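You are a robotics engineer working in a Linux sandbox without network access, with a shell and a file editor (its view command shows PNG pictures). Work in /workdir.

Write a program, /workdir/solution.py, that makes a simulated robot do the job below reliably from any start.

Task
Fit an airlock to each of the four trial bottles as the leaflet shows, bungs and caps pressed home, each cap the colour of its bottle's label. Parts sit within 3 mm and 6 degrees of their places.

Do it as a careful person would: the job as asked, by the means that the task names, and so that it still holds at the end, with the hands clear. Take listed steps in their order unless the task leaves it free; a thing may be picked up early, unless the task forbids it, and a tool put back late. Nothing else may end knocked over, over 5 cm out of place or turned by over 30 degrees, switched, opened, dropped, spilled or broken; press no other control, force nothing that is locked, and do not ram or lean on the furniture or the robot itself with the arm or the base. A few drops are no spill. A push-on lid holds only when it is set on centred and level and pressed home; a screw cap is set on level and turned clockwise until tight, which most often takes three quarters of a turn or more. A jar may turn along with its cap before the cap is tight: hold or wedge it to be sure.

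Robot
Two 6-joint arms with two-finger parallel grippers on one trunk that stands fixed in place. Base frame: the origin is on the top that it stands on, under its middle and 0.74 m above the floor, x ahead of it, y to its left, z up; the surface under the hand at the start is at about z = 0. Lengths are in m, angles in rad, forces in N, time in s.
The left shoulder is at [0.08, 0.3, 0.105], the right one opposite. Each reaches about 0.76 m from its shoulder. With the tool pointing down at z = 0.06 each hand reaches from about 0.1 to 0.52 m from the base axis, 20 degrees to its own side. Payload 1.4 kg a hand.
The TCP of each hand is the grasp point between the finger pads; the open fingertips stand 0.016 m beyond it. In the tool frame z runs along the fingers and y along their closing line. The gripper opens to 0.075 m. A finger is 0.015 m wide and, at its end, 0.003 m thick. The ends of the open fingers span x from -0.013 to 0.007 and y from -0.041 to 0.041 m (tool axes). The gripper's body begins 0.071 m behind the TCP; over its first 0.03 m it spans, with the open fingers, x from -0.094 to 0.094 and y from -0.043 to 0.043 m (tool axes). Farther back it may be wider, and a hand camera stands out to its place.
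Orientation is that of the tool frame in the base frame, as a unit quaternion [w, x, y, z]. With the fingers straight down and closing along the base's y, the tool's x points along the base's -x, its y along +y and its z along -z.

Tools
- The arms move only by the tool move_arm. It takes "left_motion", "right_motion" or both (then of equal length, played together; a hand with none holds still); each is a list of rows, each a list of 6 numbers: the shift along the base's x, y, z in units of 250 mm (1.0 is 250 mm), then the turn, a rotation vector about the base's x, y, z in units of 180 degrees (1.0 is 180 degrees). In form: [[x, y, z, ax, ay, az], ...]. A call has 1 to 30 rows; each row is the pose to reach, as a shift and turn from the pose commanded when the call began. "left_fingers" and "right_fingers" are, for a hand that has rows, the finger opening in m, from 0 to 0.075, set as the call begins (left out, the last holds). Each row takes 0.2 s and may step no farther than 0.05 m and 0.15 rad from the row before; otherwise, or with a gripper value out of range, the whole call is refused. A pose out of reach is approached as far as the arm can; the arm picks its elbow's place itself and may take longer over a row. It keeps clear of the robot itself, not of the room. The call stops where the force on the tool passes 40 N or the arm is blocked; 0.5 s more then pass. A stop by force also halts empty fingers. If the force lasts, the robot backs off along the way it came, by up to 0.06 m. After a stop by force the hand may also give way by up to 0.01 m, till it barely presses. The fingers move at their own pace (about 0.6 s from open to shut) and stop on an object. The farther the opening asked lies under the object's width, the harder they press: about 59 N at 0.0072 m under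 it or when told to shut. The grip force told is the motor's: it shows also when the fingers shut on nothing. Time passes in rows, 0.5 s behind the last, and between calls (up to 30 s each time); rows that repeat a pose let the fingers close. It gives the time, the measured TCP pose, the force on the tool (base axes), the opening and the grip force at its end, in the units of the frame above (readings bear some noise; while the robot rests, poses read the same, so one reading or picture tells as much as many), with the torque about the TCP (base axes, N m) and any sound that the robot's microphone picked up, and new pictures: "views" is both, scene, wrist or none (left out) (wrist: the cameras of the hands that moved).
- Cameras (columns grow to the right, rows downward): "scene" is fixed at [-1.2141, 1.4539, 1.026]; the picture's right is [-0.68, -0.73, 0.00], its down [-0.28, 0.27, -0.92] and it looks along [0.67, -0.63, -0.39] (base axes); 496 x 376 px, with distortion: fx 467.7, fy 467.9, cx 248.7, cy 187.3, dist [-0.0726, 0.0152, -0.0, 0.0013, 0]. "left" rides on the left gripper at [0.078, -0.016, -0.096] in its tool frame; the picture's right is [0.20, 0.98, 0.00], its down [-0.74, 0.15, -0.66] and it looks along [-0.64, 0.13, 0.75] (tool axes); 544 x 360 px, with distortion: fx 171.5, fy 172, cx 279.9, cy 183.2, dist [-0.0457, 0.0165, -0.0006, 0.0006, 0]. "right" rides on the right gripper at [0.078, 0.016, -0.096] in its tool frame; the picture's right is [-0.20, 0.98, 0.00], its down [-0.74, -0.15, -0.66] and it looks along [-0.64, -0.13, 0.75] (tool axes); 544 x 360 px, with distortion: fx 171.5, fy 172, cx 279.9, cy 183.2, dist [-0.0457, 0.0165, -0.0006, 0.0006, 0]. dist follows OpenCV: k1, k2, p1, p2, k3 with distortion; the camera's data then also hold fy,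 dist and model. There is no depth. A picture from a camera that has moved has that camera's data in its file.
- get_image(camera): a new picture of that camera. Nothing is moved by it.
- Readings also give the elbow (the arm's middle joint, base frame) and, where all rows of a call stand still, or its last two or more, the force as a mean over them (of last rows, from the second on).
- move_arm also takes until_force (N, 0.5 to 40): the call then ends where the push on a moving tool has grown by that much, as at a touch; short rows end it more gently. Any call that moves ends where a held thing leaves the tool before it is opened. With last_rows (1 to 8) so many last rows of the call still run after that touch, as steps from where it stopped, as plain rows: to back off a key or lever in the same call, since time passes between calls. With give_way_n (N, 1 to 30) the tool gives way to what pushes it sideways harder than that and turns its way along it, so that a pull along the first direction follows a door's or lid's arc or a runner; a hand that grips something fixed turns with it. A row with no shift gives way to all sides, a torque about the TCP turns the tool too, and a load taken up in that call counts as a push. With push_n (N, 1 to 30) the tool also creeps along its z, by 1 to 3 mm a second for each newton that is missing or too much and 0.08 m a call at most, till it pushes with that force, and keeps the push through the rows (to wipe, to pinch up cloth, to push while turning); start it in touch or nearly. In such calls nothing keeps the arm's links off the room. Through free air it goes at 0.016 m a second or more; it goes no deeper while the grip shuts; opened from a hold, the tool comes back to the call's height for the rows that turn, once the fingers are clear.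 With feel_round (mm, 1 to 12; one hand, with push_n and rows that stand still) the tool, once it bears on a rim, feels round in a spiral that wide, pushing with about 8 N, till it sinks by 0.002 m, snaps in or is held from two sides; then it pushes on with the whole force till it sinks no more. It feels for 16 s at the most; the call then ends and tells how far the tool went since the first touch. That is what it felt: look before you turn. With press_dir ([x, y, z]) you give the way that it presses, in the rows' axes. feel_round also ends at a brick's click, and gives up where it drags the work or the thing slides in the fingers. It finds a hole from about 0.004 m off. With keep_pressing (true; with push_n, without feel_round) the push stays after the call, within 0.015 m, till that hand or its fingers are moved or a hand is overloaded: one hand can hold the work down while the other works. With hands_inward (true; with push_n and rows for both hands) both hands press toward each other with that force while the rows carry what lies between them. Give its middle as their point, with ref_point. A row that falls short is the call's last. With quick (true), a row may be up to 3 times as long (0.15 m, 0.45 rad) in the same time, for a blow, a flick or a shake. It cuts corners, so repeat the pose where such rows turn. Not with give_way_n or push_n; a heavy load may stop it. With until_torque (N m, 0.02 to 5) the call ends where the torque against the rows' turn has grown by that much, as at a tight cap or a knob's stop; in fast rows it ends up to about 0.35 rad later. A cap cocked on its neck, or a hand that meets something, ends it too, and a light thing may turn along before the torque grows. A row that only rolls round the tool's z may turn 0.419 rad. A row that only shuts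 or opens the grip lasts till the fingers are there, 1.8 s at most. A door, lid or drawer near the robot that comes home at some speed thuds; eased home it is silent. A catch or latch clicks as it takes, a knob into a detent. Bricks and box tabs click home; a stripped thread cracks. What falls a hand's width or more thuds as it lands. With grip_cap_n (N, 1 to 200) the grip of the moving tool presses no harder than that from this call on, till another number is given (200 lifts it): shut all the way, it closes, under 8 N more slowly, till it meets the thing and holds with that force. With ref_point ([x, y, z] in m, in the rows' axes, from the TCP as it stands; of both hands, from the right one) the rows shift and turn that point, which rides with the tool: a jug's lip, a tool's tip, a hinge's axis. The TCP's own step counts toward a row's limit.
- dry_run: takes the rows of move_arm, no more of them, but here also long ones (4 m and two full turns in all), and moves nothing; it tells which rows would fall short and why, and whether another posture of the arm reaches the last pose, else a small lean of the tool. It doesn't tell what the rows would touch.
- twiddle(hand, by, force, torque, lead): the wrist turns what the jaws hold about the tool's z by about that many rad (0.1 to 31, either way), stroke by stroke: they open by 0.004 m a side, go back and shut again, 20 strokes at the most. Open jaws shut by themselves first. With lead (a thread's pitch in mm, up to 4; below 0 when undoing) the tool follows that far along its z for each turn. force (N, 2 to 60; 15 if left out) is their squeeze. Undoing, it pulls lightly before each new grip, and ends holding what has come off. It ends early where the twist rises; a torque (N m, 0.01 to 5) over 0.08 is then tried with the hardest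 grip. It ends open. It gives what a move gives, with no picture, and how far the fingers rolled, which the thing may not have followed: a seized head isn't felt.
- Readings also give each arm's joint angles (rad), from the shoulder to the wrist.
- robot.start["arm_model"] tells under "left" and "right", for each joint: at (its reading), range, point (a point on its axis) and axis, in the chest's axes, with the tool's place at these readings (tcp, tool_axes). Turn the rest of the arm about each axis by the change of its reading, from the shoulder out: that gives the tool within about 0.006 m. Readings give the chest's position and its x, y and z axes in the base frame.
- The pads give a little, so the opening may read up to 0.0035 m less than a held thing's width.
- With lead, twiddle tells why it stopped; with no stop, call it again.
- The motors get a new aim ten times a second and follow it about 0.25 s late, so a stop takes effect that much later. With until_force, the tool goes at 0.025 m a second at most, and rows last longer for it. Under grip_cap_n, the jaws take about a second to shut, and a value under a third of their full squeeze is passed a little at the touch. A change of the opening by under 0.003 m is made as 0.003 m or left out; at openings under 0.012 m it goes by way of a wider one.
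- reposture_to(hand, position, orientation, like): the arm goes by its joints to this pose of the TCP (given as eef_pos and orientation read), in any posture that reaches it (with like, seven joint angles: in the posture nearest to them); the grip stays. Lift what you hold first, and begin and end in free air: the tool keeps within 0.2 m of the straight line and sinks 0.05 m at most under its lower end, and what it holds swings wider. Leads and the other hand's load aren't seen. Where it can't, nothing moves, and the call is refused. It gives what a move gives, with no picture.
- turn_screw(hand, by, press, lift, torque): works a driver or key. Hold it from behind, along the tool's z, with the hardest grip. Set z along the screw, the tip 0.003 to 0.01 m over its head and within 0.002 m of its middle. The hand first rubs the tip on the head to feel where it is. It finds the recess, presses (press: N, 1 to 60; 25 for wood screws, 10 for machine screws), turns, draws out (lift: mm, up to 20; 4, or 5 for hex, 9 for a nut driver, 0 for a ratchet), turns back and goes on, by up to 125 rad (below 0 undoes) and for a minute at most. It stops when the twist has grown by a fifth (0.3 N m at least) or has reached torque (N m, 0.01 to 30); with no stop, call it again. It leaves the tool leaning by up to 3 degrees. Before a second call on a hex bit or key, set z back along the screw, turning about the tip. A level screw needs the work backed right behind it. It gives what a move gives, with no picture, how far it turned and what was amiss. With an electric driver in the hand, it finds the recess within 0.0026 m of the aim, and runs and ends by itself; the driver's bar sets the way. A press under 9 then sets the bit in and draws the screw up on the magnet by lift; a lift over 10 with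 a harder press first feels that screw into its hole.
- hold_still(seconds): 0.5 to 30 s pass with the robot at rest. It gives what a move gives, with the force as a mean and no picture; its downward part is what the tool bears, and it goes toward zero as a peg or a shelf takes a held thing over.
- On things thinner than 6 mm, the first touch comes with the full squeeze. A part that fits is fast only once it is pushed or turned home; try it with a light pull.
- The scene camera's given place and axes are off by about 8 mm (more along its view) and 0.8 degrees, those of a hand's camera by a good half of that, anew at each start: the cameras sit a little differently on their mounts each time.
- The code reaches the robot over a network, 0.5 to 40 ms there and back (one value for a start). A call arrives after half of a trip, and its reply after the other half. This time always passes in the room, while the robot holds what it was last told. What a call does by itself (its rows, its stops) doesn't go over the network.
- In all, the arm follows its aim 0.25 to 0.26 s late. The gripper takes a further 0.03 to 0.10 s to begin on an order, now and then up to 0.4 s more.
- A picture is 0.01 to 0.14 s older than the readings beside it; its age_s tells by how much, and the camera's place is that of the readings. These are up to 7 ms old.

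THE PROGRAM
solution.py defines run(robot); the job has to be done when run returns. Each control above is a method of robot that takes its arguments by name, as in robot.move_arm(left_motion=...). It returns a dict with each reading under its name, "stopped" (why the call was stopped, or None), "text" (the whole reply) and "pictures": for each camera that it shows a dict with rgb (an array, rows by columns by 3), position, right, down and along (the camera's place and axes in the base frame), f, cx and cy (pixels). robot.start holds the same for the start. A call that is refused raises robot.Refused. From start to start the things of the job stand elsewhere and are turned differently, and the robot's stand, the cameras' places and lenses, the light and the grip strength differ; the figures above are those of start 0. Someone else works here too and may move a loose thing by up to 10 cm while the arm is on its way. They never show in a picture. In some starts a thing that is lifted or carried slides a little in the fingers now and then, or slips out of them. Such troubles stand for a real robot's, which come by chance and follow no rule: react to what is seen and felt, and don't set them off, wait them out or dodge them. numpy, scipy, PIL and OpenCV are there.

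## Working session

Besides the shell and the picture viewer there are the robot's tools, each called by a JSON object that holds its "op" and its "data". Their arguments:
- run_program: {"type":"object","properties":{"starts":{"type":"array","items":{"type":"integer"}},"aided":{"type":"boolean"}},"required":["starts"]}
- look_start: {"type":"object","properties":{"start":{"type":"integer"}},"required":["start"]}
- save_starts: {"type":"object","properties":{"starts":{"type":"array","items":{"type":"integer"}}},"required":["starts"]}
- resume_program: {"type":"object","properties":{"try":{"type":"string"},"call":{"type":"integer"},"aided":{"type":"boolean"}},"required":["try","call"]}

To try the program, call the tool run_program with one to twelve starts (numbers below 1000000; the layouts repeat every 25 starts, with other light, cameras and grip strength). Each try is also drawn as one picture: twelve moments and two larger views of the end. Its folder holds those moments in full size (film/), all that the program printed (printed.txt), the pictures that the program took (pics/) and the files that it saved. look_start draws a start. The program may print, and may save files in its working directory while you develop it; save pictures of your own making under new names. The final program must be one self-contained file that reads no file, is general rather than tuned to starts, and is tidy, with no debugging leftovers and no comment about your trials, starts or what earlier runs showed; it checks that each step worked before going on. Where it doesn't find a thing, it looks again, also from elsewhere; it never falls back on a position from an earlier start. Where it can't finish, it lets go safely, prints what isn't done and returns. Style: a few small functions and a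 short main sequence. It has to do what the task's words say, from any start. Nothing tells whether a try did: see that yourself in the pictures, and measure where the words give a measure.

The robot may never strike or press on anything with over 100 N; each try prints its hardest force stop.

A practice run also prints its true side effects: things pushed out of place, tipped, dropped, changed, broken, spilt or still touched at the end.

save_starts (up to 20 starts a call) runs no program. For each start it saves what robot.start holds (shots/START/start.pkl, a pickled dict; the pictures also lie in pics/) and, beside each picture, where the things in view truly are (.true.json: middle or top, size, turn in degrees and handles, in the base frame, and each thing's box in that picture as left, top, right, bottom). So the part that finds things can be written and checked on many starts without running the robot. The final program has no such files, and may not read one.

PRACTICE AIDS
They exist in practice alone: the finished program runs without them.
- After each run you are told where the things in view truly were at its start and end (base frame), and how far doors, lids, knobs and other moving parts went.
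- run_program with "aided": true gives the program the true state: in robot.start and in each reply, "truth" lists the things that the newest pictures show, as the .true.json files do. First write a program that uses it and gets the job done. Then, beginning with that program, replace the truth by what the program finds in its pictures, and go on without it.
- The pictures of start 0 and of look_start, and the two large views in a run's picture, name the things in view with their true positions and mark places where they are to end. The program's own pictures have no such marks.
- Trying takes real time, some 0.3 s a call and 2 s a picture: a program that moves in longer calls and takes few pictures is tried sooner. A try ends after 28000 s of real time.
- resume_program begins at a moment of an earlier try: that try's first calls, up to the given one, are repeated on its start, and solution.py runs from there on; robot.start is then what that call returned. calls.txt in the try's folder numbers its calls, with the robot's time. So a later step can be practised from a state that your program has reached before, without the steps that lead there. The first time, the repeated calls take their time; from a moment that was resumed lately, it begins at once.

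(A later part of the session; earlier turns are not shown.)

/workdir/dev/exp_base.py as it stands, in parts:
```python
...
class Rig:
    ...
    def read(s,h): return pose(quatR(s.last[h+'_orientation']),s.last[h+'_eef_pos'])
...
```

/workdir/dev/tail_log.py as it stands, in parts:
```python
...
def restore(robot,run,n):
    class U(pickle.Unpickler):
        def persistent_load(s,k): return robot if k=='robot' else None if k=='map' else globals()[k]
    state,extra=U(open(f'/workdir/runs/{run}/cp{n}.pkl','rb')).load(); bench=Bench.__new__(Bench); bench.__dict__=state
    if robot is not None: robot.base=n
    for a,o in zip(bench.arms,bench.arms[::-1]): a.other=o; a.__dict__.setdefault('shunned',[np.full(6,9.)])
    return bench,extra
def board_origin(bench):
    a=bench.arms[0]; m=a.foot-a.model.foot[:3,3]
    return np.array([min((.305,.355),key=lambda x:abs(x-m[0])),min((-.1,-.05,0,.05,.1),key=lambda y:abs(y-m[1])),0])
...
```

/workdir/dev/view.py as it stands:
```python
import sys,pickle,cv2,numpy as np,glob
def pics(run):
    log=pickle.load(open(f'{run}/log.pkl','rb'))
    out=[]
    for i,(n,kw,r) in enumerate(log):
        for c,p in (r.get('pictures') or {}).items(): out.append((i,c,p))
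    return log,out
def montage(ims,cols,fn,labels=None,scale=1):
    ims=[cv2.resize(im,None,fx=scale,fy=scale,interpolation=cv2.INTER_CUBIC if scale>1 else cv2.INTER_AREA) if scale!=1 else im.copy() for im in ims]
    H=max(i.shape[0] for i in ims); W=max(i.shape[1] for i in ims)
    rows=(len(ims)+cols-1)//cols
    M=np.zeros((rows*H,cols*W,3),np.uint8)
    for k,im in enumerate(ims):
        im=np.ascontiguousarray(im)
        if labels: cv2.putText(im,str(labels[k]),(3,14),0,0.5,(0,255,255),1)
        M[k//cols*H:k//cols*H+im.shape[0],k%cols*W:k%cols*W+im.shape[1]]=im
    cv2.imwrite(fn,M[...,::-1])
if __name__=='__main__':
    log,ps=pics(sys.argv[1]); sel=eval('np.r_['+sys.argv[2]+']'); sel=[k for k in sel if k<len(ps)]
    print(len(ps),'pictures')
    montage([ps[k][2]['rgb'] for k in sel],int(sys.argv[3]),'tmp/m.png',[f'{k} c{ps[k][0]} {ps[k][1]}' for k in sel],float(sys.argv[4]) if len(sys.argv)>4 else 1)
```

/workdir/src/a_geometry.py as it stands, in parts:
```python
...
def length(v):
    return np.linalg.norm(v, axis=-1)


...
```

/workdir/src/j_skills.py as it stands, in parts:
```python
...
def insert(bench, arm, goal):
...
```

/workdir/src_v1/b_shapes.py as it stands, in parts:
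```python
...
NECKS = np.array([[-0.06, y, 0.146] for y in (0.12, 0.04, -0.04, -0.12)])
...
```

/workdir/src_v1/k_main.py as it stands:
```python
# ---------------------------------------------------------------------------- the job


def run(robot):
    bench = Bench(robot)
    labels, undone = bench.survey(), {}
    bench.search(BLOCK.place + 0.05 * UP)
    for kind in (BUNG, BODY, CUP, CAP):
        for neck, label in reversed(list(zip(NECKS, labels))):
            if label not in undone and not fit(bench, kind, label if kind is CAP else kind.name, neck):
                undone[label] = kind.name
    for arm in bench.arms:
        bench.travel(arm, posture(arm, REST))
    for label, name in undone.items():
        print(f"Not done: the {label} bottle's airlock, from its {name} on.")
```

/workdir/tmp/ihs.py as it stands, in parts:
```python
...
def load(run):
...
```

```bash
cd /workdir && cat src/j_skills.py src/k_main.py; cat dev/trace.py dev/tail_log.py
```

```text
# ---------------------------------------------------------------------------- taking and putting down

SLIDE = np.array([0.004, 0.0008, 0.004, 0.02, 0.15, 0.02])      # how a part may lie off in the fingers
STRAY = np.repeat([0.003, 0.012], 3)                            # how a hand may be off in an odd posture
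HOPS = np.vstack([np.zeros(3), 0.003 * turn(np.radians([0, 180, 60, 240, 120, 300])[:, None] * UP)[:, 0]])
JIGGLE = np.array([[0.005 * np.cos(0.8 * i) * (i < 10), 0.005 * np.sin(0.8 * i) * (i < 10), -0.002 * min(i, 4)]
                   for i in range(12)])


def without_spin(old, new):
    """The new pose of a round part, turned about its axis to lie nearest to the old one."""
    angle = np.arccos(np.clip(old[:3, 2] @ new[:3, 2], -1, 1))
    return nudged(old, np.r_[new[:3, 3] - old[:3, 3], angle * unit(np.cross(old[:3, 2], new[:3, 2]))])


def look_closely(bench, part, view):
    """Measure a loose part anew. Returns whether it lies just where it was thought to."""
    old, others = part.pose, bench.things(part)
    slides = RANDOM.normal(0, 1, (8, 100, 6)) * [[[0.005, 0.005, 0, tilt, tilt, 0.15]] for tilt in [0, 0.2] * 4]
    if refine(part, nudged(old, slides), [view], Scene(others)) > 0.36:
        snap_to_edges(part, view, others)
    elif refine(part, nudged(old, slides), [view] + bench.look_at(old[:3, 3], UP, 0.16, part), Scene(others)) < 0.27:
        bench.loose.remove(part)
        bench.not_there.append(Thing(part.shape, old))
        raise Trouble(f"the {part.kind.name} is not where it was seen", part.place)
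    part.pose = without_spin(old, part.pose)
    return length(part.place - old[:3, 3]) < 0.006 and part.axis @ old[:3, 2] > 0.985


def find_closed_end(bench, cup):
    for view in bench.look_at(cup.place, cup.axis, 0.15, cup):
        look_closely(bench, cup, view)
        turn_closed_end_up(cup, [view], Scene(bench.things(cup)))
    cup.sure = True


def take(bench, move):
    """Pick the part up. Returns False, with nothing touched, if a close look calls for a new plan."""
    arm, part = move.arm, move.part
    if not part.sure:
        return find_closed_end(bench, part)
    above = arm.model.joints(shifted(part.pose @ move.grasp, LIFT * UP))
    arm.set_fingers(2 * (move.radius + ROOM))
    bench.go(arm, above)
    if not look_closely(bench, part, bench.look(arm)):
        return False
    tool = part.pose @ move.grasp
    if length(arm.joints - above) > 0.15:
        bench.go(arm, above)
    arm.glide(shifted(tool, 0.004 * UP))
    if arm.tool[2, 3] > tool[2, 3] + 0.012:
        bench.loose.remove(part)
        raise Trouble("the fingers came down on something", part.place)
    arm.settle(tool, tolerance=0.001)
    bench.loose.remove(part)
    arm.grab(part, move.radius)
    arm.glide(shifted(arm.tool, LIFT * UP))
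    return True


def easiest(bench, arm, goals, force=0):
    """Of these goals for the held part, each turned any way about its axis, the easiest to reach."""
    goals = (goals[..., None, :, :] @ frame(np.zeros(3), turn(YAWS[:, None] * UP))).reshape(-1, 4, 4)
    ease = comfort(arm, goals @ inverse(arm.grip), arm.radius, Scene(bench.things()), force)
    if not ease.any():
        raise Trouble(f"the {arm.load.kind.name} lies badly in the fingers")
    return goals[ease.argmax()]


def let_go(bench, arm, pose, parts):
    arm.set_fingers(2 * arm.radius + 1.5 * ROOM)
    arm.load.pose = pose
    parts.append(arm.load)
    arm.load = None
    arm.glide(shifted(arm.tool, 0.015 * UP))
    bench.back_off(arm)


def set_down(bench, arm, goals):
    goal = easiest(bench, arm, goals)
    bench.go(arm, arm.tool_joints(shifted(goal, LIFT * UP)))
    arm.glide(goal @ inverse(arm.grip), pace=0.008)
    let_go(bench, arm, goal, bench.loose)


# ---------------------------------------------------------------------------- fitting


def rough_grip(arm, views):
    """The grip that fits the views best, should the part have slid or swivelled between the fingers."""
    slides = np.mgrid[-2:2.1:0.33, 0:1, -2:2.1:0.33, 0:1, -3:3.1:0.3, 0:1].reshape(6, -1).T
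    grips = nudged(arm.grip, slides * SLIDE)
    scores = edge_match(arm.load, arm.tool @ grips, views)
    return grips[np.argmax(scores - 0.025 * length(slides))]


def find_in_hand(bench, arm, views):
    """Measure the grip, together with how far each camera strays from where it is thought to be.

    The first view is the holding hand's. Returns the motion from where that hand is thought to be to where it is.
    """
    part, axes, pick = arm.load, np.kron(np.eye(2), arm.tool[:3, :3]), np.eye(len(views) + 1)
    views[0].pose = arm.tool @ arm.model.mount
    for view in views[1:]:
        arm.blank_out(view)
    part.pose = arm.tool @ rough_grip(arm, views)
    poses, pivot, state = np.array([each.pose for each in [part] + views]), frame(part.place), np.zeros((len(pick), 6))
    trust = block_diag(axes @ np.diag(SLIDE ** -2) @ axes.T, *[np.diag(STRAY ** -2)] * len(views))
    for reach in (6, 4, 3, 2, 2):
        scene, weight, pull = Scene(bench.things() + [part]), trust, -trust @ state.ravel()
        for view, own in zip(views, pick[1:]):
            for things, mix in ((bench.landmarks(), -own), ([part], pick[0] + pick[1] - own)):
                more = softened(*edge_evidence(view, things, scene, reach, pivot[:3, 3]), PLAY / 2)
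                weight, pull = weight + np.kron(np.outer(mix, mix), more[0]), pull + np.kron(mix, more[1])
        state += np.linalg.solve(weight, pull).reshape(-1, 6)
        slid, *strays = nudged(pivot, state) @ inverse(pivot)
        for each, pose in zip([part] + views, ([strays[0] @ slid] + strays) @ poses):
            each.pose = pose
    arm.grip = without_spin(arm.grip, inverse(arm.tool) @ slid @ poses[0])
    return strays[0]


def line_up(bench, arm, goal):
    """Hold the part over the goal and look at it with both hands. Returns the goal as this arm has to aim for it."""
    kind, tip = arm.load.kind, np.array([0, 0, -arm.load.kind.half_length, 1])
    for _ in range(4):
        goal, old = easiest(bench, arm, goal, kind.push), arm.grip
        bench.go(arm, arm.tool_joints(shifted(goal, (kind.entry + 0.018) * UP)))
        from_aside = bench.look_at((arm.tool @ old @ tip)[:3], arm.tool[:3, 1], 0.15)
        stray = find_in_hand(bench, arm, [bench.look(arm)] + from_aside)
        if length((arm.grip - old) @ tip) < 0.006 and arm.grip[:3, 2] @ old[:3, 2] > 0.995:
            return inverse(stray) @ goal
    raise Trouble(f"the {kind.name} does not lie still in the fingers")


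def slide_in(arm, goal):
    """Lower the part to the goal, jiggling it where it sticks. If it stands on a rim, lift it and return False."""
    kind, tool = arm.load.kind, goal @ inverse(arm.grip)
    arm.settle(shifted(tool, (kind.entry + 0.004) * UP), carry(arm.grip, -kind.half_length * UP[None])[0])
    first = shifted(arm.tool, (tool[2, 3] + max(kind.entry - 0.014, 0.001) - arm.tool[2, 3]) * UP)
    for aim, allowed in ((first, kind.entry - 0.006), (shifted(tool, 0.001 * UP), 0.007)):
        arm.glide(aim, pace=0.006)
        if arm.held()[0].place[2] > goal[2, 3] + allowed:
            arm.move(shifted(arm.aim, JIGGLE))
        if arm.held()[0].place[2] > goal[2, 3] + allowed:
            arm.glide(shifted(tool, (kind.entry + 0.012) * UP))
            return False
    return True


def press_home(arm):
    """Press ever harder until a push fit snaps. Returns whether the part is home."""
    kind, joints = arm.load.kind, joints_for(arm.aim)
    point = (arm.model.tool(joints) @ arm.grip)[:3, 3]
    for force in np.arange(10, 1.4 * kind.push, 5):
        if "snap" in arm.heard or not arm.press(joints, point, force):
            break
    arm.press(joints, point, 0)
    return "snap" in arm.heard or kind in (BODY, CUP)


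def grip_anew(arm, goal):
    """Take a fresh hold of a part that stands in its seat, with the fingertips well above the seat's rim."""
    part, arm.load = arm.load, None
    arm.set_fingers(2 * arm.radius + ROOM)
    part.pose = goal
    rise = goal[2, 3] + part.kind.grips[0, 0] + 0.001 - carry(arm.tool, FINGERTIP)[:, 2].min()
    arm.settle(shifted(arm.tool, rise * UP), tolerance=0.001)
    arm.grab(part, arm.radius)


def insert(bench, arm, goal):
    for hops in (HOPS[:1], HOPS, 1.5 * HOPS):
        aim, arm.heard = line_up(bench, arm, goal), ""
        if any(slide_in(arm, shifted(aim, hop)) for hop in hops):
            if not press_home(arm):
                grip_anew(arm, aim)
            if "snap" in arm.heard or arm.load.kind in (BODY, CUP) or press_home(arm):
                return let_go(bench, arm, goal, bench.fitted)
            bench.back_off(arm)
    raise Trouble(f"the {arm.load.kind.name} does not go home")


def empty_hands(bench):
    """Get both hands clear and empty. Returns where a part has slipped out, if one has."""
    lost = None
    for arm in bench.arms:
        if arm.load and not arm.holds():
            lost = arm.held()[0].place * [1, 1, 0] + 0.045 * UP
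            arm.set_fingers(2 * (arm.radius + ROOM))
            arm.load = None
        bench.back_off(arm)
    for arm in bench.arms:
        if arm.load:
            bench.park(arm.other)
            set_down(bench, arm, spare_poses(bench, arm.held()[0]))
    return lost


def fit(bench, kind, colour, neck):
    """Fit one part at a neck, trying again after any trouble. Returns whether it is done."""
    goal, near = frame(neck + kind.seat * UP), None
    for _ in range(12):
        try:
            if near is not None:
                lost = empty_hands(bench)
                bench.search(near if lost is None else lost)
            parts, near = [part for part in bench.loose if part.colour == colour], None
            if not parts:
                raise Trouble(f"no {kind.name} is in sight")
            move = plan(bench, parts, goal)
            if take(bench, move):
                if move.goal is goal:
                    insert(bench, move.arm, goal)
                    return True
                set_down(bench, move.arm, move.goal)
        except Trouble as trouble:
            print(trouble)
            near = trouble.place
    return False
# ---------------------------------------------------------------------------- the job


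def clear_off(bench):
    """Put down whatever is still held and take both hands away."""
    for arm in bench.arms * 3:
        with suppress(Trouble):
            empty_hands(bench)
            bench.park(arm)


def run(robot):
    bench = Bench(robot)
    labels, undone = bench.survey(), {}
    bench.search(BLOCK.place + 0.05 * UP)
    for kind in (BUNG, BODY, CUP, CAP):
        for neck, label in reversed(list(zip(NECKS, labels))):
            if label not in undone and not fit(bench, kind, label if kind is CAP else kind.name, neck):
                undone[label] = kind.name
    clear_off(bench)
    for label, name in undone.items():
        print(f"Not done: the {label} bottle's airlock, from its {name} on.")


# ---- dev tracing (not part of the final program)
import traceback
def wrap(name,after=None,before=None,owner=None):
    f=getattr(owner,name) if owner else globals()[name]
    def g(*a,**k):
        if before: before(*a,**k)
        r=f(*a,**k)
        if after: after(r,*a,**k)
        return r
    setattr(owner,name,g) if owner else globals().__setitem__(name,g)
LOG=[]; G={}
def note(*a):
    r=G['robot']; LOG.append(f"c{r.n} t{r.last['time']:.0f} "+' '.join(map(str,a)))
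def tn(part): return true_near(G['bench'],part) or ''
wrap('__init__',lambda r,b,robot:G.update(bench=b),owner=Bench)
wrap('__init__',lambda r,t,what,*a:note('TROUBLE',what),owner=Trouble)
wrap('plan',lambda m,b,parts,goal:note('plan',m.arm.side,m.part.colour,m.part.place*1000,f'tilt {np.degrees(np.arccos(m.part.axis[2].clip(-1,1))):.0f} pitch {np.degrees(np.arctan2(-m.grasp[2,0],-m.grasp[2,2])):.0f} merit {m.merit:.2f}','goal' if m.goal is goal else f'DETOUR {m.goal[:3,3]*1000}'))
wrap('refine',lambda r,*a,**k:G.update(score=r))
wrap('look_closely',lambda r,b,p,v:note('  close',r,f"{G['score']:.2f}",tn(p)),lambda b,p,v:G.update(old=p.pose))
wrap('turn_closed_end_up',lambda r,p,*a:note('  end',f'{r:.2f}',p.place*1000,p.axis))
wrap('grab',lambda r,a,*_:note('  grab',f'w {a.opening*1000:.1f} g {gripf(a):.0f}'),owner=Arm)
wrap('viewpoint',lambda r,b,a,place,axis,d,sj:note('  view',a.side,f'{r[0]:.2f}',(a.model.camera(r[1])[:3,3]-place)*1000,f'dq {length(r[1]-a.joints):.1f}') if not a.load else 0,owner=Bench)
def _fih(r,b,a,v):
    note('  hand',len(v),(step_between(G['grip'],a.grip)*SC)[[0,1,2,4]],tn(a.load))
    G.setdefault('hands',[]).append(dict(n=G['robot'].n,kind=a.load.kind.name,colour=a.load.colour,tool=a.tool,old=G['grip'],new=a.grip,side=a.side,opening=a.opening,mount=a.model.mount,fitted=[(p.kind.name,p.pose) for p in b.fitted],cams=[a.side,a.other.side,a.other.side],views=[(x.pose,x.joints,x.table_colour) for x in v],truth=G['robot'].truth,origin=board_origin(b)))
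wrap('find_in_hand',_fih,lambda b,a,v:G.update(grip=a.grip))
wrap('glide',lambda r,a,*_,**k:G.setdefault('gl',[]).append(a.load and (a.held()[0].place,force(a)[2])),owner=Arm)
wrap('slide_in',lambda r,a,goal:note('  slide',r,*[f'{(p-goal[:3,3])*1000}/{f:.0f}' for p,f in G['gl'][:None if r else -1]]),lambda *a:G.update(gl=[]))
wrap('grip_anew',lambda r,*a:note('  REGRIP'))
wrap('press',lambda r,a,j,p,f:G.setdefault('pr',[]).append(f"{f:.0f}:{a.held()[0].place[2]*1000:.0f}/{force(a)[2]:.0f}"),owner=Arm)
wrap('press_home',lambda r,a:note('  press',r,a.heard,*G.pop('pr',[])))
wrap('find_missing',lambda r,b,v:note('  missing',len(v),[c for k,c in b.missing()]),owner=Bench)
def _fit(r,b,kind,colour,neck):
    note('FIT',colour,r)
    if CHECKPOINTS: checkpoint(b,G['labels'])
wrap('fit',_fit)
def _sv(r,b):
    G['labels']=r; note('labels',r)
    if CHECKPOINTS: checkpoint(b,r)
wrap('survey',_sv,owner=Bench)
CHECKPOINTS=True; RESUME=None; _print=print; print=lambda *a:0
_run=run
def run(robot):
    G['robot']=robot=Logged(robot); t0=time.process_time()
    try:
        if RESUME:
            bench,labels=restore(robot,*RESUME); G.update(bench=bench,labels=labels); _fit0=fit; done=[len(bench.fitted)]
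            def fit1(*a):
                done[0]-=1; return done[0]>=0 or _fit0(*a)
            bench.survey=lambda:labels
            globals().update(Bench=lambda r:bench,fit=fit1)
        _run(robot)
    except Exception: note(traceback.format_exc()[-900:]); _print(LOG[-1][-300:])
    finally:
        open('trace.txt','w').write('\n'.join(LOG)); pickle.dump(G.get('hands'),open('hands.pkl','wb')); robot.save()
        _print(f"calls {robot.n} time {robot.last['time']:.0f} cpu {time.process_time()-t0:.0f} fitted {len(G['bench'].fitted)}")


import pickle, time, os, glob
np.set_printoptions(precision=1,suppress=True,linewidth=190)
SC=np.r_[[1000]*3,[57.3]*3]
LIMIT=1100
class Logged:
    def __init__(s,robot):
        s.robot=robot; s.start=robot.start; s.Refused=robot.Refused; s.log=[('start',{},robot.start)]; s.last=robot.start; s.truth=robot.start.get('truth',[]); s.base=0
    def __getattr__(s,name):
        def call(**kw):
            if s.n>LIMIT: raise RuntimeError('call limit')
            r=getattr(s.robot,name)(**kw); s.log.append((name,kw,r))
            if 'time' in r: s.last=r
            if r.get('truth'): s.truth=r['truth']
            return r
        return call
    @property
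    def n(s): return s.base+len(s.log)-1
    def save(s): pickle.dump(s.log,open('log.pkl','wb'))
class _P(pickle.Pickler):
    def persistent_id(s,o):
        if isinstance(o,Logged): return 'robot'
        if isinstance(o,type) and globals().get(o.__name__) is o: return o.__name__
        if isinstance(o,Kind): return o.name.upper()
        if isinstance(o,Thing):
            for k in ('MAT','TABLE','BLOCK','RACK'):
                if o is globals()[k]: return k
        if isinstance(o,np.ndarray) and o.dtype==np.float32 and o.shape==(360,544): return 'map'
def checkpoint(bench,extra=None):
    robot=bench.arms[0].robot; state={k:v for k,v in bench.__dict__.items() if k!='survey'}
    _P(open(f'cp{robot.n}.pkl','wb')).dump((state,extra))
def restore(robot,run,n):
    class U(pickle.Unpickler):
        def persistent_load(s,k): return robot if k=='robot' else None if k=='map' else globals()[k]
    state,extra=U(open(f'/workdir/runs/{run}/cp{n}.pkl','rb')).load(); bench=Bench.__new__(Bench); bench.__dict__=state
    if robot is not None: robot.base=n
    for a,o in zip(bench.arms,bench.arms[::-1]): a.other=o; a.__dict__.setdefault('shunned',[np.full(6,9.)])
    return bench,extra
def board_origin(bench):
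    a=bench.arms[0]; m=a.foot-a.model.foot[:3,3]
    return np.array([min((.305,.355),key=lambda x:abs(x-m[0])),min((-.1,-.05,0,.05,.1),key=lambda y:abs(y-m[1])),0])
def true_near(bench,part):
    "error (mm) of the part's place against the newest truth, true tilt, own tilt"
    T=[t for t in bench.arms[0].robot.truth if t['name'].endswith(part.kind.name)]
    if not T: return None
    o=board_origin(bench); t=min(T,key=lambda t:length(np.array(t['centre'])-o-part.place))
    return f"err {(part.place+o-t['centre'])*1000} tilt {np.degrees(np.arccos(part.axis[2].clip(-1,1))):.1f}/{t['tilt']} true {(np.array(t['centre'])-o)*1000}"
def force(arm): r=arm.robot.last; return np.array(r[arm.side+'_wrist_force'])
def gripf(arm): return arm.robot.last[arm.side+'_gripper_force']
```

```bash
cd /workdir && cat tmp/cups.py; cat dev/sum.py; cat dev/lib.py; python3 tmp/cups.py 022 | tail -50; ls runs/022_start105
```

```text
import sys; sys.path.insert(0,'dev')
from lib import *
exec(open('dev/tail_log.py').read())
import re
for run in sorted(glob.glob('runs/'+sys.argv[1]+'_*')):
    run=run[5:]; log=pickle.load(open(f'runs/{run}/log.pkl','rb')); cp=min(int(f.split('cp')[-1][:-4]) for f in glob.glob(f'runs/{run}/cp*')); B,_=restore(None,run,cp); o=board_origin(B); last={}; H={}
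    tr=open(f'runs/{run}/trace.txt').read(); fits=[(int(a),b) for a,b in re.findall(r'c(\d+) t\d+ FIT (\w+)',tr)]; slides=[int(a) for a in re.findall(r'c(\d+) t\d+   slide True',tr)]
    for i,(n,kw,r) in enumerate(log):
        for t in r.get('truth',[]):
            p=np.array(t['centre'])-o
            if t['name'].endswith('cup') and p[2]>.19 and p[2]<.236:
                k=np.argmin(length(NECKS[:,:2]-p[:2])); v=tuple(((p-NECKS[k]*[1,1,0])*1000).round().astype(int).tolist())
                if length(p[:2]-NECKS[k,:2])<.01 and last.get(k)!=v:
                    last[k]=v; ph=next((f'{b[:3]}{i-a}' for a,b in fits if a>=i),'end')
                    H.setdefault(k,[]).append(f"{ph}:{v[0]},{v[1]}"+('' if v[2]==197 else f'^{v[2]}'))
    print(run[-3:]); 
    for k in H: print('   ',k,' '.join(H[k][-7:]))
import sys,re; sys.path.insert(0,'dev')
from lib import *
exec(open('dev/tail_log.py').read())
from collections import Counter
for run in sorted(r for p in sys.argv[1].split(',') for r in glob.glob(f'runs/{p}*')):
    name=os.path.basename(run); T=open(run+'/trace.txt').read().splitlines(); tr=Counter(); first={}
    for l in T:
        if 'TROUBLE' in l: k=l.split('TROUBLE ')[1][:60]; tr[k]+=1; first.setdefault(k,l.split()[0])
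    s=f"{name[4:]} {T[-1].split()[0][:8]} fit {sum('FIT' in l and 'True' in l for l in T)} slidefail {sum('slide False' in l for l in T)} regrip {sum('REGRIP' in l for l in T)} detour {sum('DETOUR' in l for l in T)} replan {sum('close False' in l for l in T)} looks {sum('missing' in l for l in T)} alone {sum('hand 1' in l for l in T)}"
    log=pickle.load(open(run+'/log.pkl','rb')); cps=sorted(int(f.split('cp')[-1][:-4]) for f in glob.glob(run+'/cp*')); cups={}; rack=[]
    if cps:
        B,_=restore(None,name,cps[0]); o=board_origin(B)
        for n,kw,r in log:
            for t in r.get('truth',[]):
                p=np.array(t['centre'])-o; k=np.argmin(length(NECKS[:,:2]-p[:2]))
                if t['name'].endswith('cup') and .19<p[2]<.231 and length(p[:2]-NECKS[k,:2])<.012: cups[k]=((p-NECKS[k])[:2]*1000).round().astype(int).tolist()
                if 'stand' in t['name']: rack=((p[:2]-[-.06,0])*1000).round().astype(int).tolist()+[t['yaw']]
    print(s,'cups',*[str(cups.get(k,'-')).replace(' ','') for k in range(4)],'rack',*rack)
    for k,v in tr.items(): print('     ',first[k],f'{v}x',k)
    if any('Traceback' in l or 'Error' in l for l in T): print('      ',*T[-4:],sep='\n       ')
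import sys,pickle,glob,time,os
sys.path.insert(0,'/workdir/dev')
from view import pics,montage
for _f in sorted(glob.glob('/workdir/src/[a-y]_*.py')): exec(compile(open(_f).read(),_f,'exec'))
np.set_printoptions(precision=2,suppress=True,linewidth=190)
SC=np.r_[[1000]*3,[57.3]*3]
def read_pose(r,h): return frame(np.array(r[h+'_eef_pos'])-[.06,.3 if h=='left' else -.3,0],Rotation.from_quat(np.roll(r[h+'_orientation'],-1)).as_matrix())
def cam_of(p,h): return frame(p['position']-[.06,.3 if h=='left' else -.3,0],Rotation.from_matrix(np.array([p['right'],p['down'],p['along']]).T).as_matrix())
def draw(view,things,scene,sc=2,col=(0,255,0)):
    im=cv2.resize(view.image.clip(0,255).astype(np.uint8),None,fx=sc,fy=sc,interpolation=cv2.INTER_CUBIC)
    for t in things:
        for u in outline(view,t,scene)[1]:
            x,y=((u+.5)*sc-.5).round().astype(int); im[y,x]=col
            im[y:y+1+(sc>2),x:x+2]=col
    return im
class Replay:
    "Arms and calibrated survey views from a logged run"
    def __init__(s,run,n=11):
        s.name=run; s.log=pickle.load(open(run+'/log.pkl','rb')); s.start=s.log[0][2]; s.Refused=KeyError
        s.arms={h:Arm(s,h) for h in('left','right')}; s.views={h:[] for h in s.arms}; s.truth={}
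        for i,(name,kw,r) in enumerate(s.log):
            if 'time' in r and 'left_eef_pos' in r:
                for a in s.arms.values(): a.take(r)
            if all(len(v)>=n for v in s.views.values()): break
            for t in r.get('truth',[]): s.truth[tuple(t['centre'])]=t
            if name=='get_image' and kw['camera']!='scene':
                s.r=r; s.views[kw['camera']].append(s.arms[kw['camera']].look())
        s.at=i
    def get_image(s,camera): return s.r
    def calibrate(s):
        for h,a in s.arms.items():
            a.model.find_board(s.views[h]); a.model.fit(s.views[h],LANDMARKS[:3],Scene(FURNITURE),[28,22,16,12],False); a.model.fit(s.views[h],LANDMARKS,Scene(FURNITURE),[9,6,4,3,2,2])
        return s
def true_parts(R):
    "truth in the board frame: kind, colour, centre, tilt, yaw"
    lay=int(R.name.split('start')[-1])%25; T=dict(R.truth)
    for f in glob.glob(f'/workdir/shots/{lay}/pics/*.true.json'):
        import json; j=json.load(open(f)); j=j if isinstance(j,list) else j.get('things',j)
        for t in j: T.setdefault(tuple(t['centre']),t)
    a=R.arms['left']; m=a.foot-a.model.foot[:3,3]; mat=np.array([min((.305,.355),key=lambda x:abs(x-m[0])),min((-.1,-.05,0,.05,.1),key=lambda y:abs(y-m[1])),0])
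    for t in T.values():
        if t['name']=='black work board': mat=np.array([*t['centre'][:2],0])
    out=[]
    for t in T.values():
        k=t['name'].split()[-1]; c=np.array(t['centre'])-mat
        if k in('bung','body','cup','cap') and not any(o[0]==k and length(o[2]-c)<.005 for o in out): out.append((k,t['name'].split()[0] if k=='cap' else k,c,t['tilt'],t['yaw']))
    return out
def prepared(run):
    R=Replay(run).calibrate(); S=Scene(FURNITURE)
    for h in R.views:
        c=table_colour(R.views[h],S)
        for v in R.views[h]: v.table_colour=c
    R.all=R.views['left']+R.views['right']; return R
def jacobian(q):
    T=tool_at(q); return np.array([step_between(T,tool_at(q+1e-5*e))/1e-5 for e in np.eye(6)]).T
def chain(*parts):
    out=[]
    for run,n in parts:
        log=pickle.load(open(f'runs/{run}/log.pkl','rb')); out+=log[(1 if out else 0):(n+1 if n else None)]
    return out
def cached(run):
    "views (calibrated), truth list, models of a survey run"
    fn='cache/'+os.path.basename(run)+'.pkl'
    if not os.path.exists(fn):
        R=prepared(run); V=[{**v.__dict__,'image':v.image.astype(np.float16),'maps':{}} for v in R.all]
        pickle.dump((V,true_parts(R),{h:a.model.__dict__ for h,a in R.arms.items()},{k:R.start[k] for k in R.start if k!='truth'}),open(fn,'wb'))
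    V,P,M,start=pickle.load(open(fn,'rb')); views=[]
    for d in V: v=View.__new__(View); v.__dict__=d; v.image=v.image.astype(np.float32); views.append(v)
    return views,P,M,start
def surveys(pat='*'):
    return sorted(r for p in pat.split(',') for r in glob.glob('runs/00[78]_start'+p)+glob.glob('surveys/*_start'+p))
def offline_bench(run):
    "a Bench with a survey's calibration and detected parts, arms at REST"
    views,P,M,start=cached(run)
    class R: pass
    R.start=start; b=Bench(R)
    for a in b.arms:
        a.model.__dict__=M[a.side]; a.joints=posture(a,REST); foot=a.model.foot[:3,3]*[1,1,0]
        b.fixtures+=[Thing(cone(0,.15,.055)+box(.045,.105,0,.025),frame(foot)),Thing(cone(0,.9,.04),frame(foot-a.foot))]
    b.fixtures.append(find_leaflet(views,Scene(FURNITURE))); b.views=views
    for k,c,p in pickle.load(open('cache/det'+run[-3:]+'.pkl','rb')):
        if k in('cup','cap') and p[2,2]<-.5: p=frame_along(p[:3,3],-p[:3,2])
        b.loose.append(Part(globals()[k.upper()],p,c))
    return b
KINDS={'bung':BUNG,'body':BODY,'cup':CUP,'cap':CAP}
def hand_cases(run):
    "in-hand looks of a traced run: dict with views (watcher first), true centre/tilt/yaw"
    log=pickle.load(open(f'{run}/log.pkl','rb')); H=pickle.load(open(f'{run}/hands.pkl','rb')); base=int(os.environ.get('BASE',0))
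    for h in H:
        ims=[(i,kw['camera'],r) for i,(n,kw,r) in enumerate(log[:h['n']-base+1]) if n=='get_image'][-len(h['views']):]; V=[]
        if 'cams' in h: ims=ims[-1:]+ims[:-1]
        for (i,cam,r),(pose,joints,tc) in zip(ims,h['views']):
            v=View(r['pictures'][cam],joints,pose); v.table_colour=tc; v.cam=cam; v.rgb=r['pictures'][cam]['rgb']; V.append(v)
        h['views']=V; p=(h['tool']@h['new'])[:3,3]; T=[t for t in h['truth'] if t['name'].endswith(h['kind'])]
        h['true']=min(T,key=lambda t:length(np.array(t['centre'])-h['origin']-p)) if T else None
    return H
def crop_at(view,things,place,half=70,sc=3,raw=False):
    im=draw(view,[] if raw else things,Scene(things),sc); x,y=(view.project(place[None])[0]*sc).astype(int); im=np.pad(im,[(600,600),(600,600),(0,0)]); x=np.clip(x,0,544*sc); y=np.clip(y,0,360*sc)
    return im[y+600-half*sc:y+600+half*sc,x+600-half*sc:x+600+half*sc]
    1 cup-5:-1,0^230 cup-4:0,1^231 cup-2:0,1 yel-8:1,1 yel-7:0,1
    0 cup-5:-1,1^230 cup-4:-1,1^231 cup-2:-2,0
109
    3 cup-5:0,1^230 cup-4:-1,0^231 cup-2:-1,0
    2 cup-5:1,0^232 cup-4:1,0^231 cup-2:0,1 gre-7:-1,1 gre-5:0,0 gre-3:0,1
    1 cup-2:-1,1 yel-7:0,1 yel-6:0,2 yel-5:0,1 yel-3:0,2^199 yel-2:1,2 red-4:0,2
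    0 cup-5:0,1^233 cup-4:0,1^231 cup-2:-1,1 red-6:-1,0 red-4:-1,-2 red-3:-1,0^214 red-2:0,-1
114
    3 cup-5:0,1^231 cup-2:-1,0
    2 cup-5:-1,0^232 cup-4:-1,0^231 cup-2:0,-1 gre-7:-1,-1
    1 cup-2:1,-2 yel-16:0,-4 yel-15:1,-2 yel-7:1,-1 yel-6:1,-2 yel-3:1,-2^198 yel-2:1,-2
    0 cup-4:-2,-3^232 cup-3:-2,-3^231 cup-2:2,-1 red-7:3,0 red-6:3,-1 red-5:2,-2 red-2:3,-1
117
    3 cup-5:0,1^232 cup-4:0,1^230 cup-2:-3,-2 blu-3:-2,-2 blu-2:-3,-2
    2 cup-5:0,1^233 cup-4:-1,1^232 cup-2:0,-1 gre-7:1,0 gre-5:0,-1
    1 cup-2:1,-2 yel-18:2,-2 yel-17:1,-2 yel-16:0,-4 yel-15:2,-2 yel-7:1,-1 yel-5:1,-2
    0 cup-5:0,1^230 cup-4:0,1^231 cup-2:1,-1 red-7:0,-1 red-6:1,-1 red-5:0,-1
118
    3 cup-5:-1,2^233 cup-4:0,1^232 cup-2:-1,0
    1 cup-5:1,0^232 cup-4:1,-1^232 cup-2:0,-1
    0 cup-5:1,-1^232 cup-4:1,0^230 cup-2:1,1
119
    3 cup-5:-1,2^232 cup-2:-1,3 blu-20:0,4 blu-19:-1,1 blu-18:-1,3
    2 cup-5:0,0^232 cup-2:0,-1
    1 cup-5:0,1^231 cup-4:0,0^232 cup-2:1,0 yel-7:0,0 yel-4:1,0 yel-2:0,0
    0 cup-5:-1,0^231 cup-4:-2,-1^231 cup-2:-1,-1 red-6:-1,-2 red-5:-1,-1 red-4:-1,-2 red-2:-1,-1
120
    3 cup-4:1,-1^231 cup-2:1,0 blu-23:2,0 blu-22:0,-2 blu-21:2,0 blu-7:1,0 blu-4:2,0
    2 cup-4:1,1^231 cup-2:1,-2 gre-8:2,-1 gre-7:2,0 gre-6:2,-1 gre-3:2,0 gre-2:2,-1
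    1 cup-4:-2,1^233 cup-2:-2,-1 yel-16:-1,0 yel-15:0,1 yel-14:-1,0 yel-7:-1,-1 yel-3:-2,-1
121
    3 cup-5:0,1^232 cup-4:0,2^231 cup-2:-1,1 end:-1,0
    2 gre-4:1,-1 gre-3:1,0 end:1,-1 end:0,0^198 end:-1,-1 end:1,-1 end:1,1
    1 cup-2:-4,-1^226 end:-8,2^231 end:-9,3^233 end:-9,-4^235 end:-3,-6^226 end:-2,-4^226 end:5,3^226
    0 cup-5:0,0^230 cup-4:0,1^230 cup-2:0,1^226 end:-1,1^226 end:-1,0^226 end:-4,0^226
122
    3 cup-5:0,2^231 cup-4:0,1^231 cup-2:-2,1 blu-7:-2,0
    2 cup-4:0,-1^232 cup-2:-1,0 gre-9:0,0 gre-7:-1,-2 gre-4:-1,-1 gre-3:-1,-2^200 gre-2:0,-1
    1 cup-5:-2,1^233 cup-4:-2,1^231 cup-2:0,-1 yel-4:-1,-1 yel-3:0,-1
    0 cup-4:2,-1^231 cup-2:2,1 red-23:2,0 red-20:2,1 red-18:1,0 red-17:2,0 red-6:1,0
123
    3 cup-5:0,2^231 cup-4:0,3^232 cup-2:-2,1 blu-21:-1,3 blu-20:-4,1 blu-19:-2,1
    2 cup-5:0,2^231 cup-4:0,1^231 cup-2:1,-2 gre-24:3,-1 gre-23:0,-3 gre-22:1,-2
    1 cup-5:-1,1^233 cup-4:-2,1^232 cup-2:0,-1
    0 cup-5:-1,1^231 cup-4:-2,0^231 cup-2:-1,-1 red-4:-1,-2 red-2:-1,-1
124
    3 cup-5:0,1^232 cup-4:1,1^230 cup-2:-1,0 blu-3:-1,0^199 blu-2:-1,0
    2 cup-5:0,1^232 cup-4:-1,0^232 cup-3:0,0^232 cup-2:-2,1 gre-7:-1,1
    1 cup-5:-1,2^233 cup-4:-1,1^231 cup-2:-2,-1 yel-7:-3,0
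    0 cup-5:-1,-1^229 cup-4:-2,-1^230 cup-2:-1,-1 red-7:-1,-2 red-6:-1,-1 red-3:0,-1 red-2:-1,-1
calls.txt
cp112.pkl
cp136.pkl
cp166.pkl
cp190.pkl
cp217.pkl
cp257.pkl
cp287.pkl
cp310.pkl
cp335.pkl
cp361.pkl
cp388.pkl
cp415.pkl
cp457.pkl
cp482.pkl
cp506.pkl
cp56.pkl
cp86.pkl
film
film.png
hands.pkl
log.pkl
pics
printed.txt
solution.py
trace.txt
```

```bash
cd /workdir && cat > tmp/fin.py <<'E'
import sys; sys.path.insert(0,'dev')
from lib import *
exec(open('dev/tail_log.py').read())
for run in sorted(r for p in sys.argv[1].split(',') for r in glob.glob(f'runs/{p}*')):
    run=run[5:]; log=pickle.load(open(f'runs/{run}/log.pkl','rb')); cp=min(int(f.split('cp')[-1][:-4]) for f in glob.glob(f'runs/{run}/cp*')); B,_=restore(None,run,cp); o=board_origin(B); L={}
    for i,(n,kw,r) in enumerate(log):
        for t in r.get('truth',[]):
            p=np.array(t['centre'])-o; k=np.argmin(length(NECKS[:,:2]-p[:2])); nm=t['name'].split()[-1]
            if length(p[:2]-NECKS[k,:2])<.012 and (p[2]>.14 and p[2]<.228 or nm=='bottle'):
                v=((p-NECKS[k]*[1,1,0])*1000).round().astype(int); L[k,nm]=f"{v[0]},{v[1]},{v[2]}/{t.get('tilt',0):.0f}"
    print(run[-3:],' | '.join(' '.join(L.get((k,n),'-') for n in('bung','body','cup','cap')) for k in range(4)))
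print([t for t in r.get('truth',[])][:3])
E
python3 tmp/fin.py 022; tail -c 1500 runs/022_start105/printed.txt
```

```text
105 0,0,146/0 0,0,181/0 -2,2,197/0 0,0,224/0 | 0,0,146/0 0,0,181/0 -1,-1,197/0 0,0,224/0 | 0,0,146/0 0,0,181/0 0,3,197/0 0,0,224/0 | 0,0,146/0 0,0,181/0 -1,2,197/0 0,0,224/0
106 -1,0,146/0 -1,0,181/0 -2,0,197/0 - | -1,0,146/0 0,0,181/0 0,1,197/0 0,0,224/0 | 0,0,146/0 0,0,181/0 -2,0,197/0 0,0,224/0 | 0,0,146/0 0,0,181/0 -1,1,197/0 0,0,224/0
109 0,0,146/0 0,0,181/0 0,-1,197/0 0,0,224/0 | 0,0,146/0 0,0,181/0 0,2,197/0 0,0,224/0 | 0,0,146/0 0,0,181/0 0,1,197/0 0,0,224/0 | 0,0,146/0 0,0,181/0 -1,0,197/0 0,0,224/0
114 0,0,146/0 0,0,181/0 3,-1,197/0 0,0,224/0 | 0,0,146/0 0,-1,181/0 1,-2,197/0 0,-1,224/0 | 0,0,146/0 0,0,181/0 -1,-1,197/0 0,0,224/0 | 0,0,146/0 0,0,181/0 -1,0,197/0 0,0,224/0
117 0,0,146/0 0,0,181/0 0,-1,197/0 0,0,224/0 | 0,0,146/0 0,0,181/0 1,-2,197/0 0,0,224/0 | 0,0,146/0 0,0,181/0 0,-1,197/0 0,0,224/0 | 0,0,146/0 0,0,181/0 -3,-2,197/0 0,0,224/0
118 0,0,146/0 0,0,181/0 1,1,197/0 - | 0,0,146/0 0,0,181/0 0,-1,197/0 - | 0,0,146/0 - - - | 0,0,146/0 0,0,181/0 -1,0,197/0 -
119 0,0,146/0 0,0,181/0 -1,-1,197/0 0,0,224/0 | 0,0,146/0 0,0,181/0 0,0,197/0 0,0,224/0 | 0,0,146/0 0,0,181/0 0,-1,197/0 0,0,224/0 | 0,0,146/0 0,0,181/0 -1,3,197/0 0,0,224/0
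120 0,0,146/0 - - - | 0,0,146/0 0,-1,181/0 -2,-1,197/0 0,-1,224/0 | 0,0,146/0 0,0,181/0 2,-1,197/0 0,0,224/0 | 0,0,146/0 0,0,181/0 2,0,197/0 0,0,224/0
121 0,0,146/0 0,0,181/0 -4,0,226/171 - | 0,0,146/0 -1,-7,207/7 5,3,226/175 - | 0,0,146/0 0,-1,181/0 1,1,197/0 -2,-3,224/2 | 0,0,146/0 0,0,181/0 -1,0,197/0 0,0,224/0
122 0,0,146/0 0,0,181/0 1,0,197/0 0,0,224/0 | 0,0,146/0 0,0,181/0 0,-1,197/0 0,0,224/0 | 0,0,146/0 0,0,181/0 0,-1,197/0 0,0,224/0 | 0,0,146/0 0,0,181/0 -2,0,197/0 0,0,224/0
123 0,0,146/0 0,0,181/0 -1,-1,197/0 0,0,224/0 | 0,0,146/0 0,0,181/0 0,-1,197/0 0,0,224/0 | 0,0,146/0 0,0,181/0 1,-2,197/0 0,0,224/0 | 0,0,146/0 0,0,181/0 -2,1,197/0 0,0,224/0
124 0,0,146/0 0,0,181/0 -1,-1,197/0 0,0,224/0 | 0,0,146/0 0,0,181/0 -3,0,197/0 0,0,224/0 | 0,0,146/0 0,0,181/0 -1,1,197/0 0,0,224/0 | 0,0,146/0 0,0,181/0 -1,0,197/0 0,0,224/0
[{'name': 'airlock body', 'centre': [0.295, 0.07, 0.181], 'size': [0.034, 0.034, 0.092], 'yaw': -144.0, 'tilt': 0, 'foot_top_z': [0.135, 0.227]}, {'name': 'inner cup', 'centre': [0.292, -0.01, 0.197], 'size': [0.022, 0.022, 0.038], 'yaw': 45.0, 'tilt': 0, 'foot_top_z': [0.178, 0.216]}, {'name': 'airlock body', 'centre': [0.295, -0.01, 0.181], 'size': [0.034, 0.034, 0.092], 'yaw': -5.0, 'tilt': 0, 'foot_top_z': [0.135, 0.227]}]
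calls 509 time 974 cpu 58 fitted 16
```

```bash
cd /workdir; cat tmp/ihs.py; cat tmp/ends.py; grep -h -A3 "hand" runs/022_start1{05,14,17}/trace.txt | grep -B1 -A0 "slide" | grep -v "^--" | sed -n '17,26p;49,58p' | cut -c1-190
```

```text
import sys; sys.path.insert(0,'tmp')
from ih import *
from multiprocessing import Pool
def load(run):
    fn=f'cache/ih_{run}.pkl'
    if not os.path.exists(fn):
        H=[h for h in hand_cases(f'runs/{run}') if len(h['views'])==2 and h['true'] and (h['n']<400 or 'start116' not in run)]
        for h in H: h['views']=[{**v.__dict__,'image':None} for v in h['views']]
        pickle.dump(H,open(fn,'wb'))
    H=pickle.load(open(fn,'rb'))
    for h in H:
        V=[]
        for d in h['views']: v=View.__new__(View); v.__dict__=d; v.image=cv2.GaussianBlur(v.rgb.astype(np.float32),(0,0),.7); V.append(v)
        h['views']=V
    return H
def one(run):
    cv2.setNumThreads(1); out=[]
    for h in load(run):
        b,arm,V=setup(h); find_in_hand(b,arm,V); e,tl=err(h,arm.load); out.append((run[-3:],h['n'],h['kind'],e,tl,h['true']['tilt']))
    return out
def stats(runs,show=2.2):
    R=sum(Pool(2).map(one,runs),[])
    for k in KINDS:
        E=np.array([r[3] for r in R if r[2]==k]); T=np.array([r[4]-r[5] for r in R if r[2]==k])
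        if len(E): print(' ',k,len(E),'mean',E.mean(0).round(1),'rms xy %.2f z %.2f tilt %.2f'%(np.sqrt((E[:,:2]**2).sum(1).mean()),np.sqrt((E[:,2]**2).mean()),np.sqrt((T**2).mean())),*[f'{r[0]}/{r[1]}:{length(r[3][:2]):.1f}' for r in R if r[2]==k and length(r[3][:2])>show])
if __name__=='__main__':
    runs=[os.path.basename(r) for p in sys.argv[1].split(',') for r in sorted(glob.glob(f'runs/{p}'))]
    for s in sys.argv[2:] or ['']:
        exec(s,lib.__dict__); print(s); stats(runs)
import sys; sys.path.insert(0,'dev')
from lib import *
import re
ims=[];lab=[]
for run in sorted(glob.glob('runs/02[02]_*')):
    tr=open(run+'/trace.txt').read().split('\n'); log=None
    for l in tr:
        m=re.match(r'c(\d+) t\d+\s+end ([\d.]+) \[(.*?)\] \[(.*?)\]',l)
        if m and int(m[1])>70:
            log=log or pickle.load(open(run+'/log.pkl','rb')); n=int(m[1])
            name,kw,r=log[n]
            if name!='get_image': print('?',run,l); continue
            p=r['pictures'][kw['camera']]; print(run,l)
            T=[t for t in r.get('truth',[]) if t['name'].endswith('cup')]
            ims.append(p['rgb'][60:200,200:360]); lab.append(run[-3:]+' '+m[2])
            print('   ',[(t['centre'],t['tilt'],t['yaw']) for t in T if t['tilt']>30])
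montage(ims,3,'tmp/m.png',lab,3)
c302 t576   hand 2 [ 0.1 -0.1 -1.1  1. ] err [ 0.3 -0.8 -0.5] tilt 0.7/1 true [ -61. -122.  268.]
c306 t583   slide True [0.6 0.3 2.5]/1 [-0.9 -0.6  0.4]/1
c324 t621   hand 2 [ 0.2  0.5 -2.9  1. ] err [ 0.1 -0.7  0. ] tilt 0.6/2 true [-59. -42. 268.]
c331 t632   slide True [ 0.4 -0.4  2.3]/1 [-0.3  0.3  0.7]/1
c350 t673   hand 2 [ 1.7  0.2 -2.4 -2.3] err [-0.8 -1.2  0.7] tilt 2.4/0 true [-60.  40. 267.]
c357 t684   slide True [-0.1 -0.6  0.6]/1 [-0.3 -0.6  0.7]/-1
c379 t724   hand 2 [-1.2  0.5 -0.5  0.7] err [-0.3  0.5  0.2] tilt 1.1/1 true [-59. 119. 266.]
c384 t731   slide True [0.3 0.4 0.1]/1 [0.3 0.7 0.3]/1
c402 t765   hand 2 [ 1.1  0.1 -1.2  0.2] err [-0.6 -0.4 -0.3] tilt 0.4/1 true [ -58. -123.  255.]
c409 t776   slide True [ 1.1 -0.5  1.6]/1 [ 0.8 -0.7  0.9]/1
c312 t582   hand 2 [-1.3  0.5 -3.8 -0.7] err [-0.5  1.3  0.3] tilt 1.1/1 true [-63.  37. 228.]
c317 t591   slide True [-0.2 -0.3 13.1]/0 [ 0.1 -0.4  6.4]/1
c349 t663   hand 2 [ 2.2  0.1 -3.2 -2. ] err [-0.4  2.2  0.1] tilt 1.9/0 true [-61. 122. 227.]
c354 t671   slide True [ 0.5  0.4 12.6]/1 [0.3 0.3 3.9]/3
c372 t705   hand 2 [ 0.9  0.3 -3.1 -3.9] err [-1.4 -1.6 -0.2] tilt 4.8/1 true [ -60. -122.  267.]
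c378 t714   slide True [-0.5  0.1  1.1]/1 [-0.5  0.1  1.1]/0
c397 t752   hand 2 [-0.   0.3 -0.1 -3.2] err [-0.5 -0.   0.3] tilt 3.5/1 true [-60. -42. 266.]
c404 t763   slide True [-0.9  0.4  1.2]/-2 [ 0.7 -0.6  1. ]/2
c463 t898   hand 2 [ 3.1 -0.4 -1.8  4.6] err [-0.1  1.   0.5] tilt 4.5/4 true [-63.  38. 265.]
c469 t907   slide True [-0.2 -0.2  2.8]/0 [-0.2 -0.7  1.4]/0
```

```bash
cd /workdir && cat tmp/ih.py; time python3 tmp/ihs.py '022*' '' 'Bench.landmarks=lambda s:LANDMARKS+[p for p in s.fitted if p.kind in (BUNG,BODY)]' 2>&1 | cut -c1-220
```

```text
import os; os.environ['OMP_NUM_THREADS']=os.environ['OPENBLAS_NUM_THREADS']='1'
import sys; sys.path.insert(0,'dev')
from lib import *
import lib
class FA(Arm):
    def __init__(s,h):
        s.T=h['tool']; s.opening=h['opening']; s.load=Part(KINDS[h['kind']],s.T@h['old'],h['colour']); s.grip=h['old'].copy()
        class M: mount=h['mount'] if 'mount' in h else inverse(s.T)@[v for v in h['views'] if v.cam==h['side']][0].pose
        s.model=M
    tool=property(lambda s:s.T)
def setup(h):
    arm=FA(h); b=Bench.__new__(Bench); b.fixtures=list(FURNITURE); b.loose=[]; b.fitted=[]
    for t in h['truth']:
        for k in (BUNG,BODY,CAP):
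            for n in NECKS:
                if t['name'].endswith(k.name) and length(np.array(t['centre'])-h['origin']-n-k.seat*UP)<.003: b.fitted.append(Part(k,frame(n+k.seat*UP),k.name))
    if 'fitted' in h: b.fitted=[Part(KINDS[k],p,k) for k,p in h['fitted']]
    V=sorted(h['views'],key=lambda v:v.cam!=h['side'])
    for v in V:
        if not hasattr(v,'pose0'):
            v.pose0=v.pose; arm.blank_out(v)
            if v.cam!=h['side']:
                o=FA(h); o.T=v.pose@inverse(frame([.078,.016 if v.cam=='right' else -.016,-.096],np.array([[-.2,.98,0],[-.74,-.15,-.66],[-.64,-.13,.75]] if v.cam=='right' else [[.2,.98,0],[-.74,.15,-.66],[-.64,.13,.75]]).T)); o.opening=.045; o.blank_out(v)
        v.pose=v.pose0
    return b,arm,V
def err(h,part):
    return (part.place+h['origin']-h['true']['centre'])*1000,np.degrees(np.arccos(part.axis[2].clip(-1,1)))
if __name__=='__main__':
  for run in sys.argv[1].split(','):
    for h in hand_cases(glob.glob(f'runs/{run}*')[0]):
        if len(h['views'])<2 or not h['true'] or h['kind'] not in sys.argv[2]: continue
        b,arm,V=setup(h); t=time.time(); st=find_in_hand(b,arm,V); e,tl=err(h,arm.load); P0=arm.load.pose; g=arm.grip; tip=lambda P:carry(P,-arm.load.kind.half_length*UP[None])[0]
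        s=''
        for k in range(3):
            b,arm,V=setup(h); arm.grip=nudged(g,RANDOM.uniform(-1,1,6)*[.006,0,.006,0,.3,0]); find_in_hand(b,arm,V); s+=f' {length(tip(arm.load.pose)-tip(P0))*1000:.1f}'
        print(h['n'],h['kind'],'err',e.round(1),f"tilt {tl:.1f}/{h['true']['tilt']}",'stray',((carry(st,P0[None,:3,3])[0]-P0[:3,3])*1000).round(1),'grip',(step_between(h['old'],g)*SC)[[0,1,2,4]].round(1),'rep',s)

  bung 53 mean [0.1 1.1 2.6] rms xy 10.22 z 8.20 tilt 2.28 114/164:3.6 117/186:3.3 120/69:50.7 120/95:33.0 120/119:32.8 120/146:27.4
  body 53 mean [-0.3 -2.9  0.8] rms xy 11.96 z 1.23 tilt 0.85 106/234:2.3 120/175:50.5 120/203:49.2 120/254:50.2 122/307:3.5
  cup 48 mean [-0.4 -3.4  0.2] rms xy 12.55 z 0.66 tilt 36.51 114/489:2.3 118/478:2.4 120/577:49.8 120/603:49.2 120/629:50.9 122/420:2.2
  cap 59 mean [-0.  -1.3  1.4] rms xy 13.20 z 6.86 tilt 1.43 114/539:2.4 120/653:51.0 120/664:50.4 120/669:50.4 120/694:28.2 120/721:28.7 120/733:30.5
Bench.landmarks=lambda s:LANDMARKS+[p for p in s.fitted if p.kind in (BUNG,BODY)]
  bung 53 mean [0.1 1.1 2.6] rms xy 10.22 z 8.20 tilt 2.28 114/164:3.6 117/186:3.3 120/69:50.7 120/95:33.0 120/119:32.8 120/146:27.4
  body 53 mean [-0.3 -2.8  0.5] rms xy 11.96 z 0.95 tilt 0.87 117/279:2.5 120/175:50.5 120/203:49.5 120/254:50.0 122/307:3.4
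  cup 48 mean [-0.3 -3.3  0.5] rms xy 12.50 z 0.63 tilt 36.46 120/577:49.7 120/603:49.3 120/629:50.6 122/420:2.2
  cap 59 mean [ 0.  -1.3  1.7] rms xy 13.15 z 6.87 tilt 1.47 120/653:50.4 120/664:50.3 120/669:50.2 120/694:28.4 120/721:28.7 120/733:30.4
real	1m12.950s
user	2m10.162s
sys	0m3.333s
```

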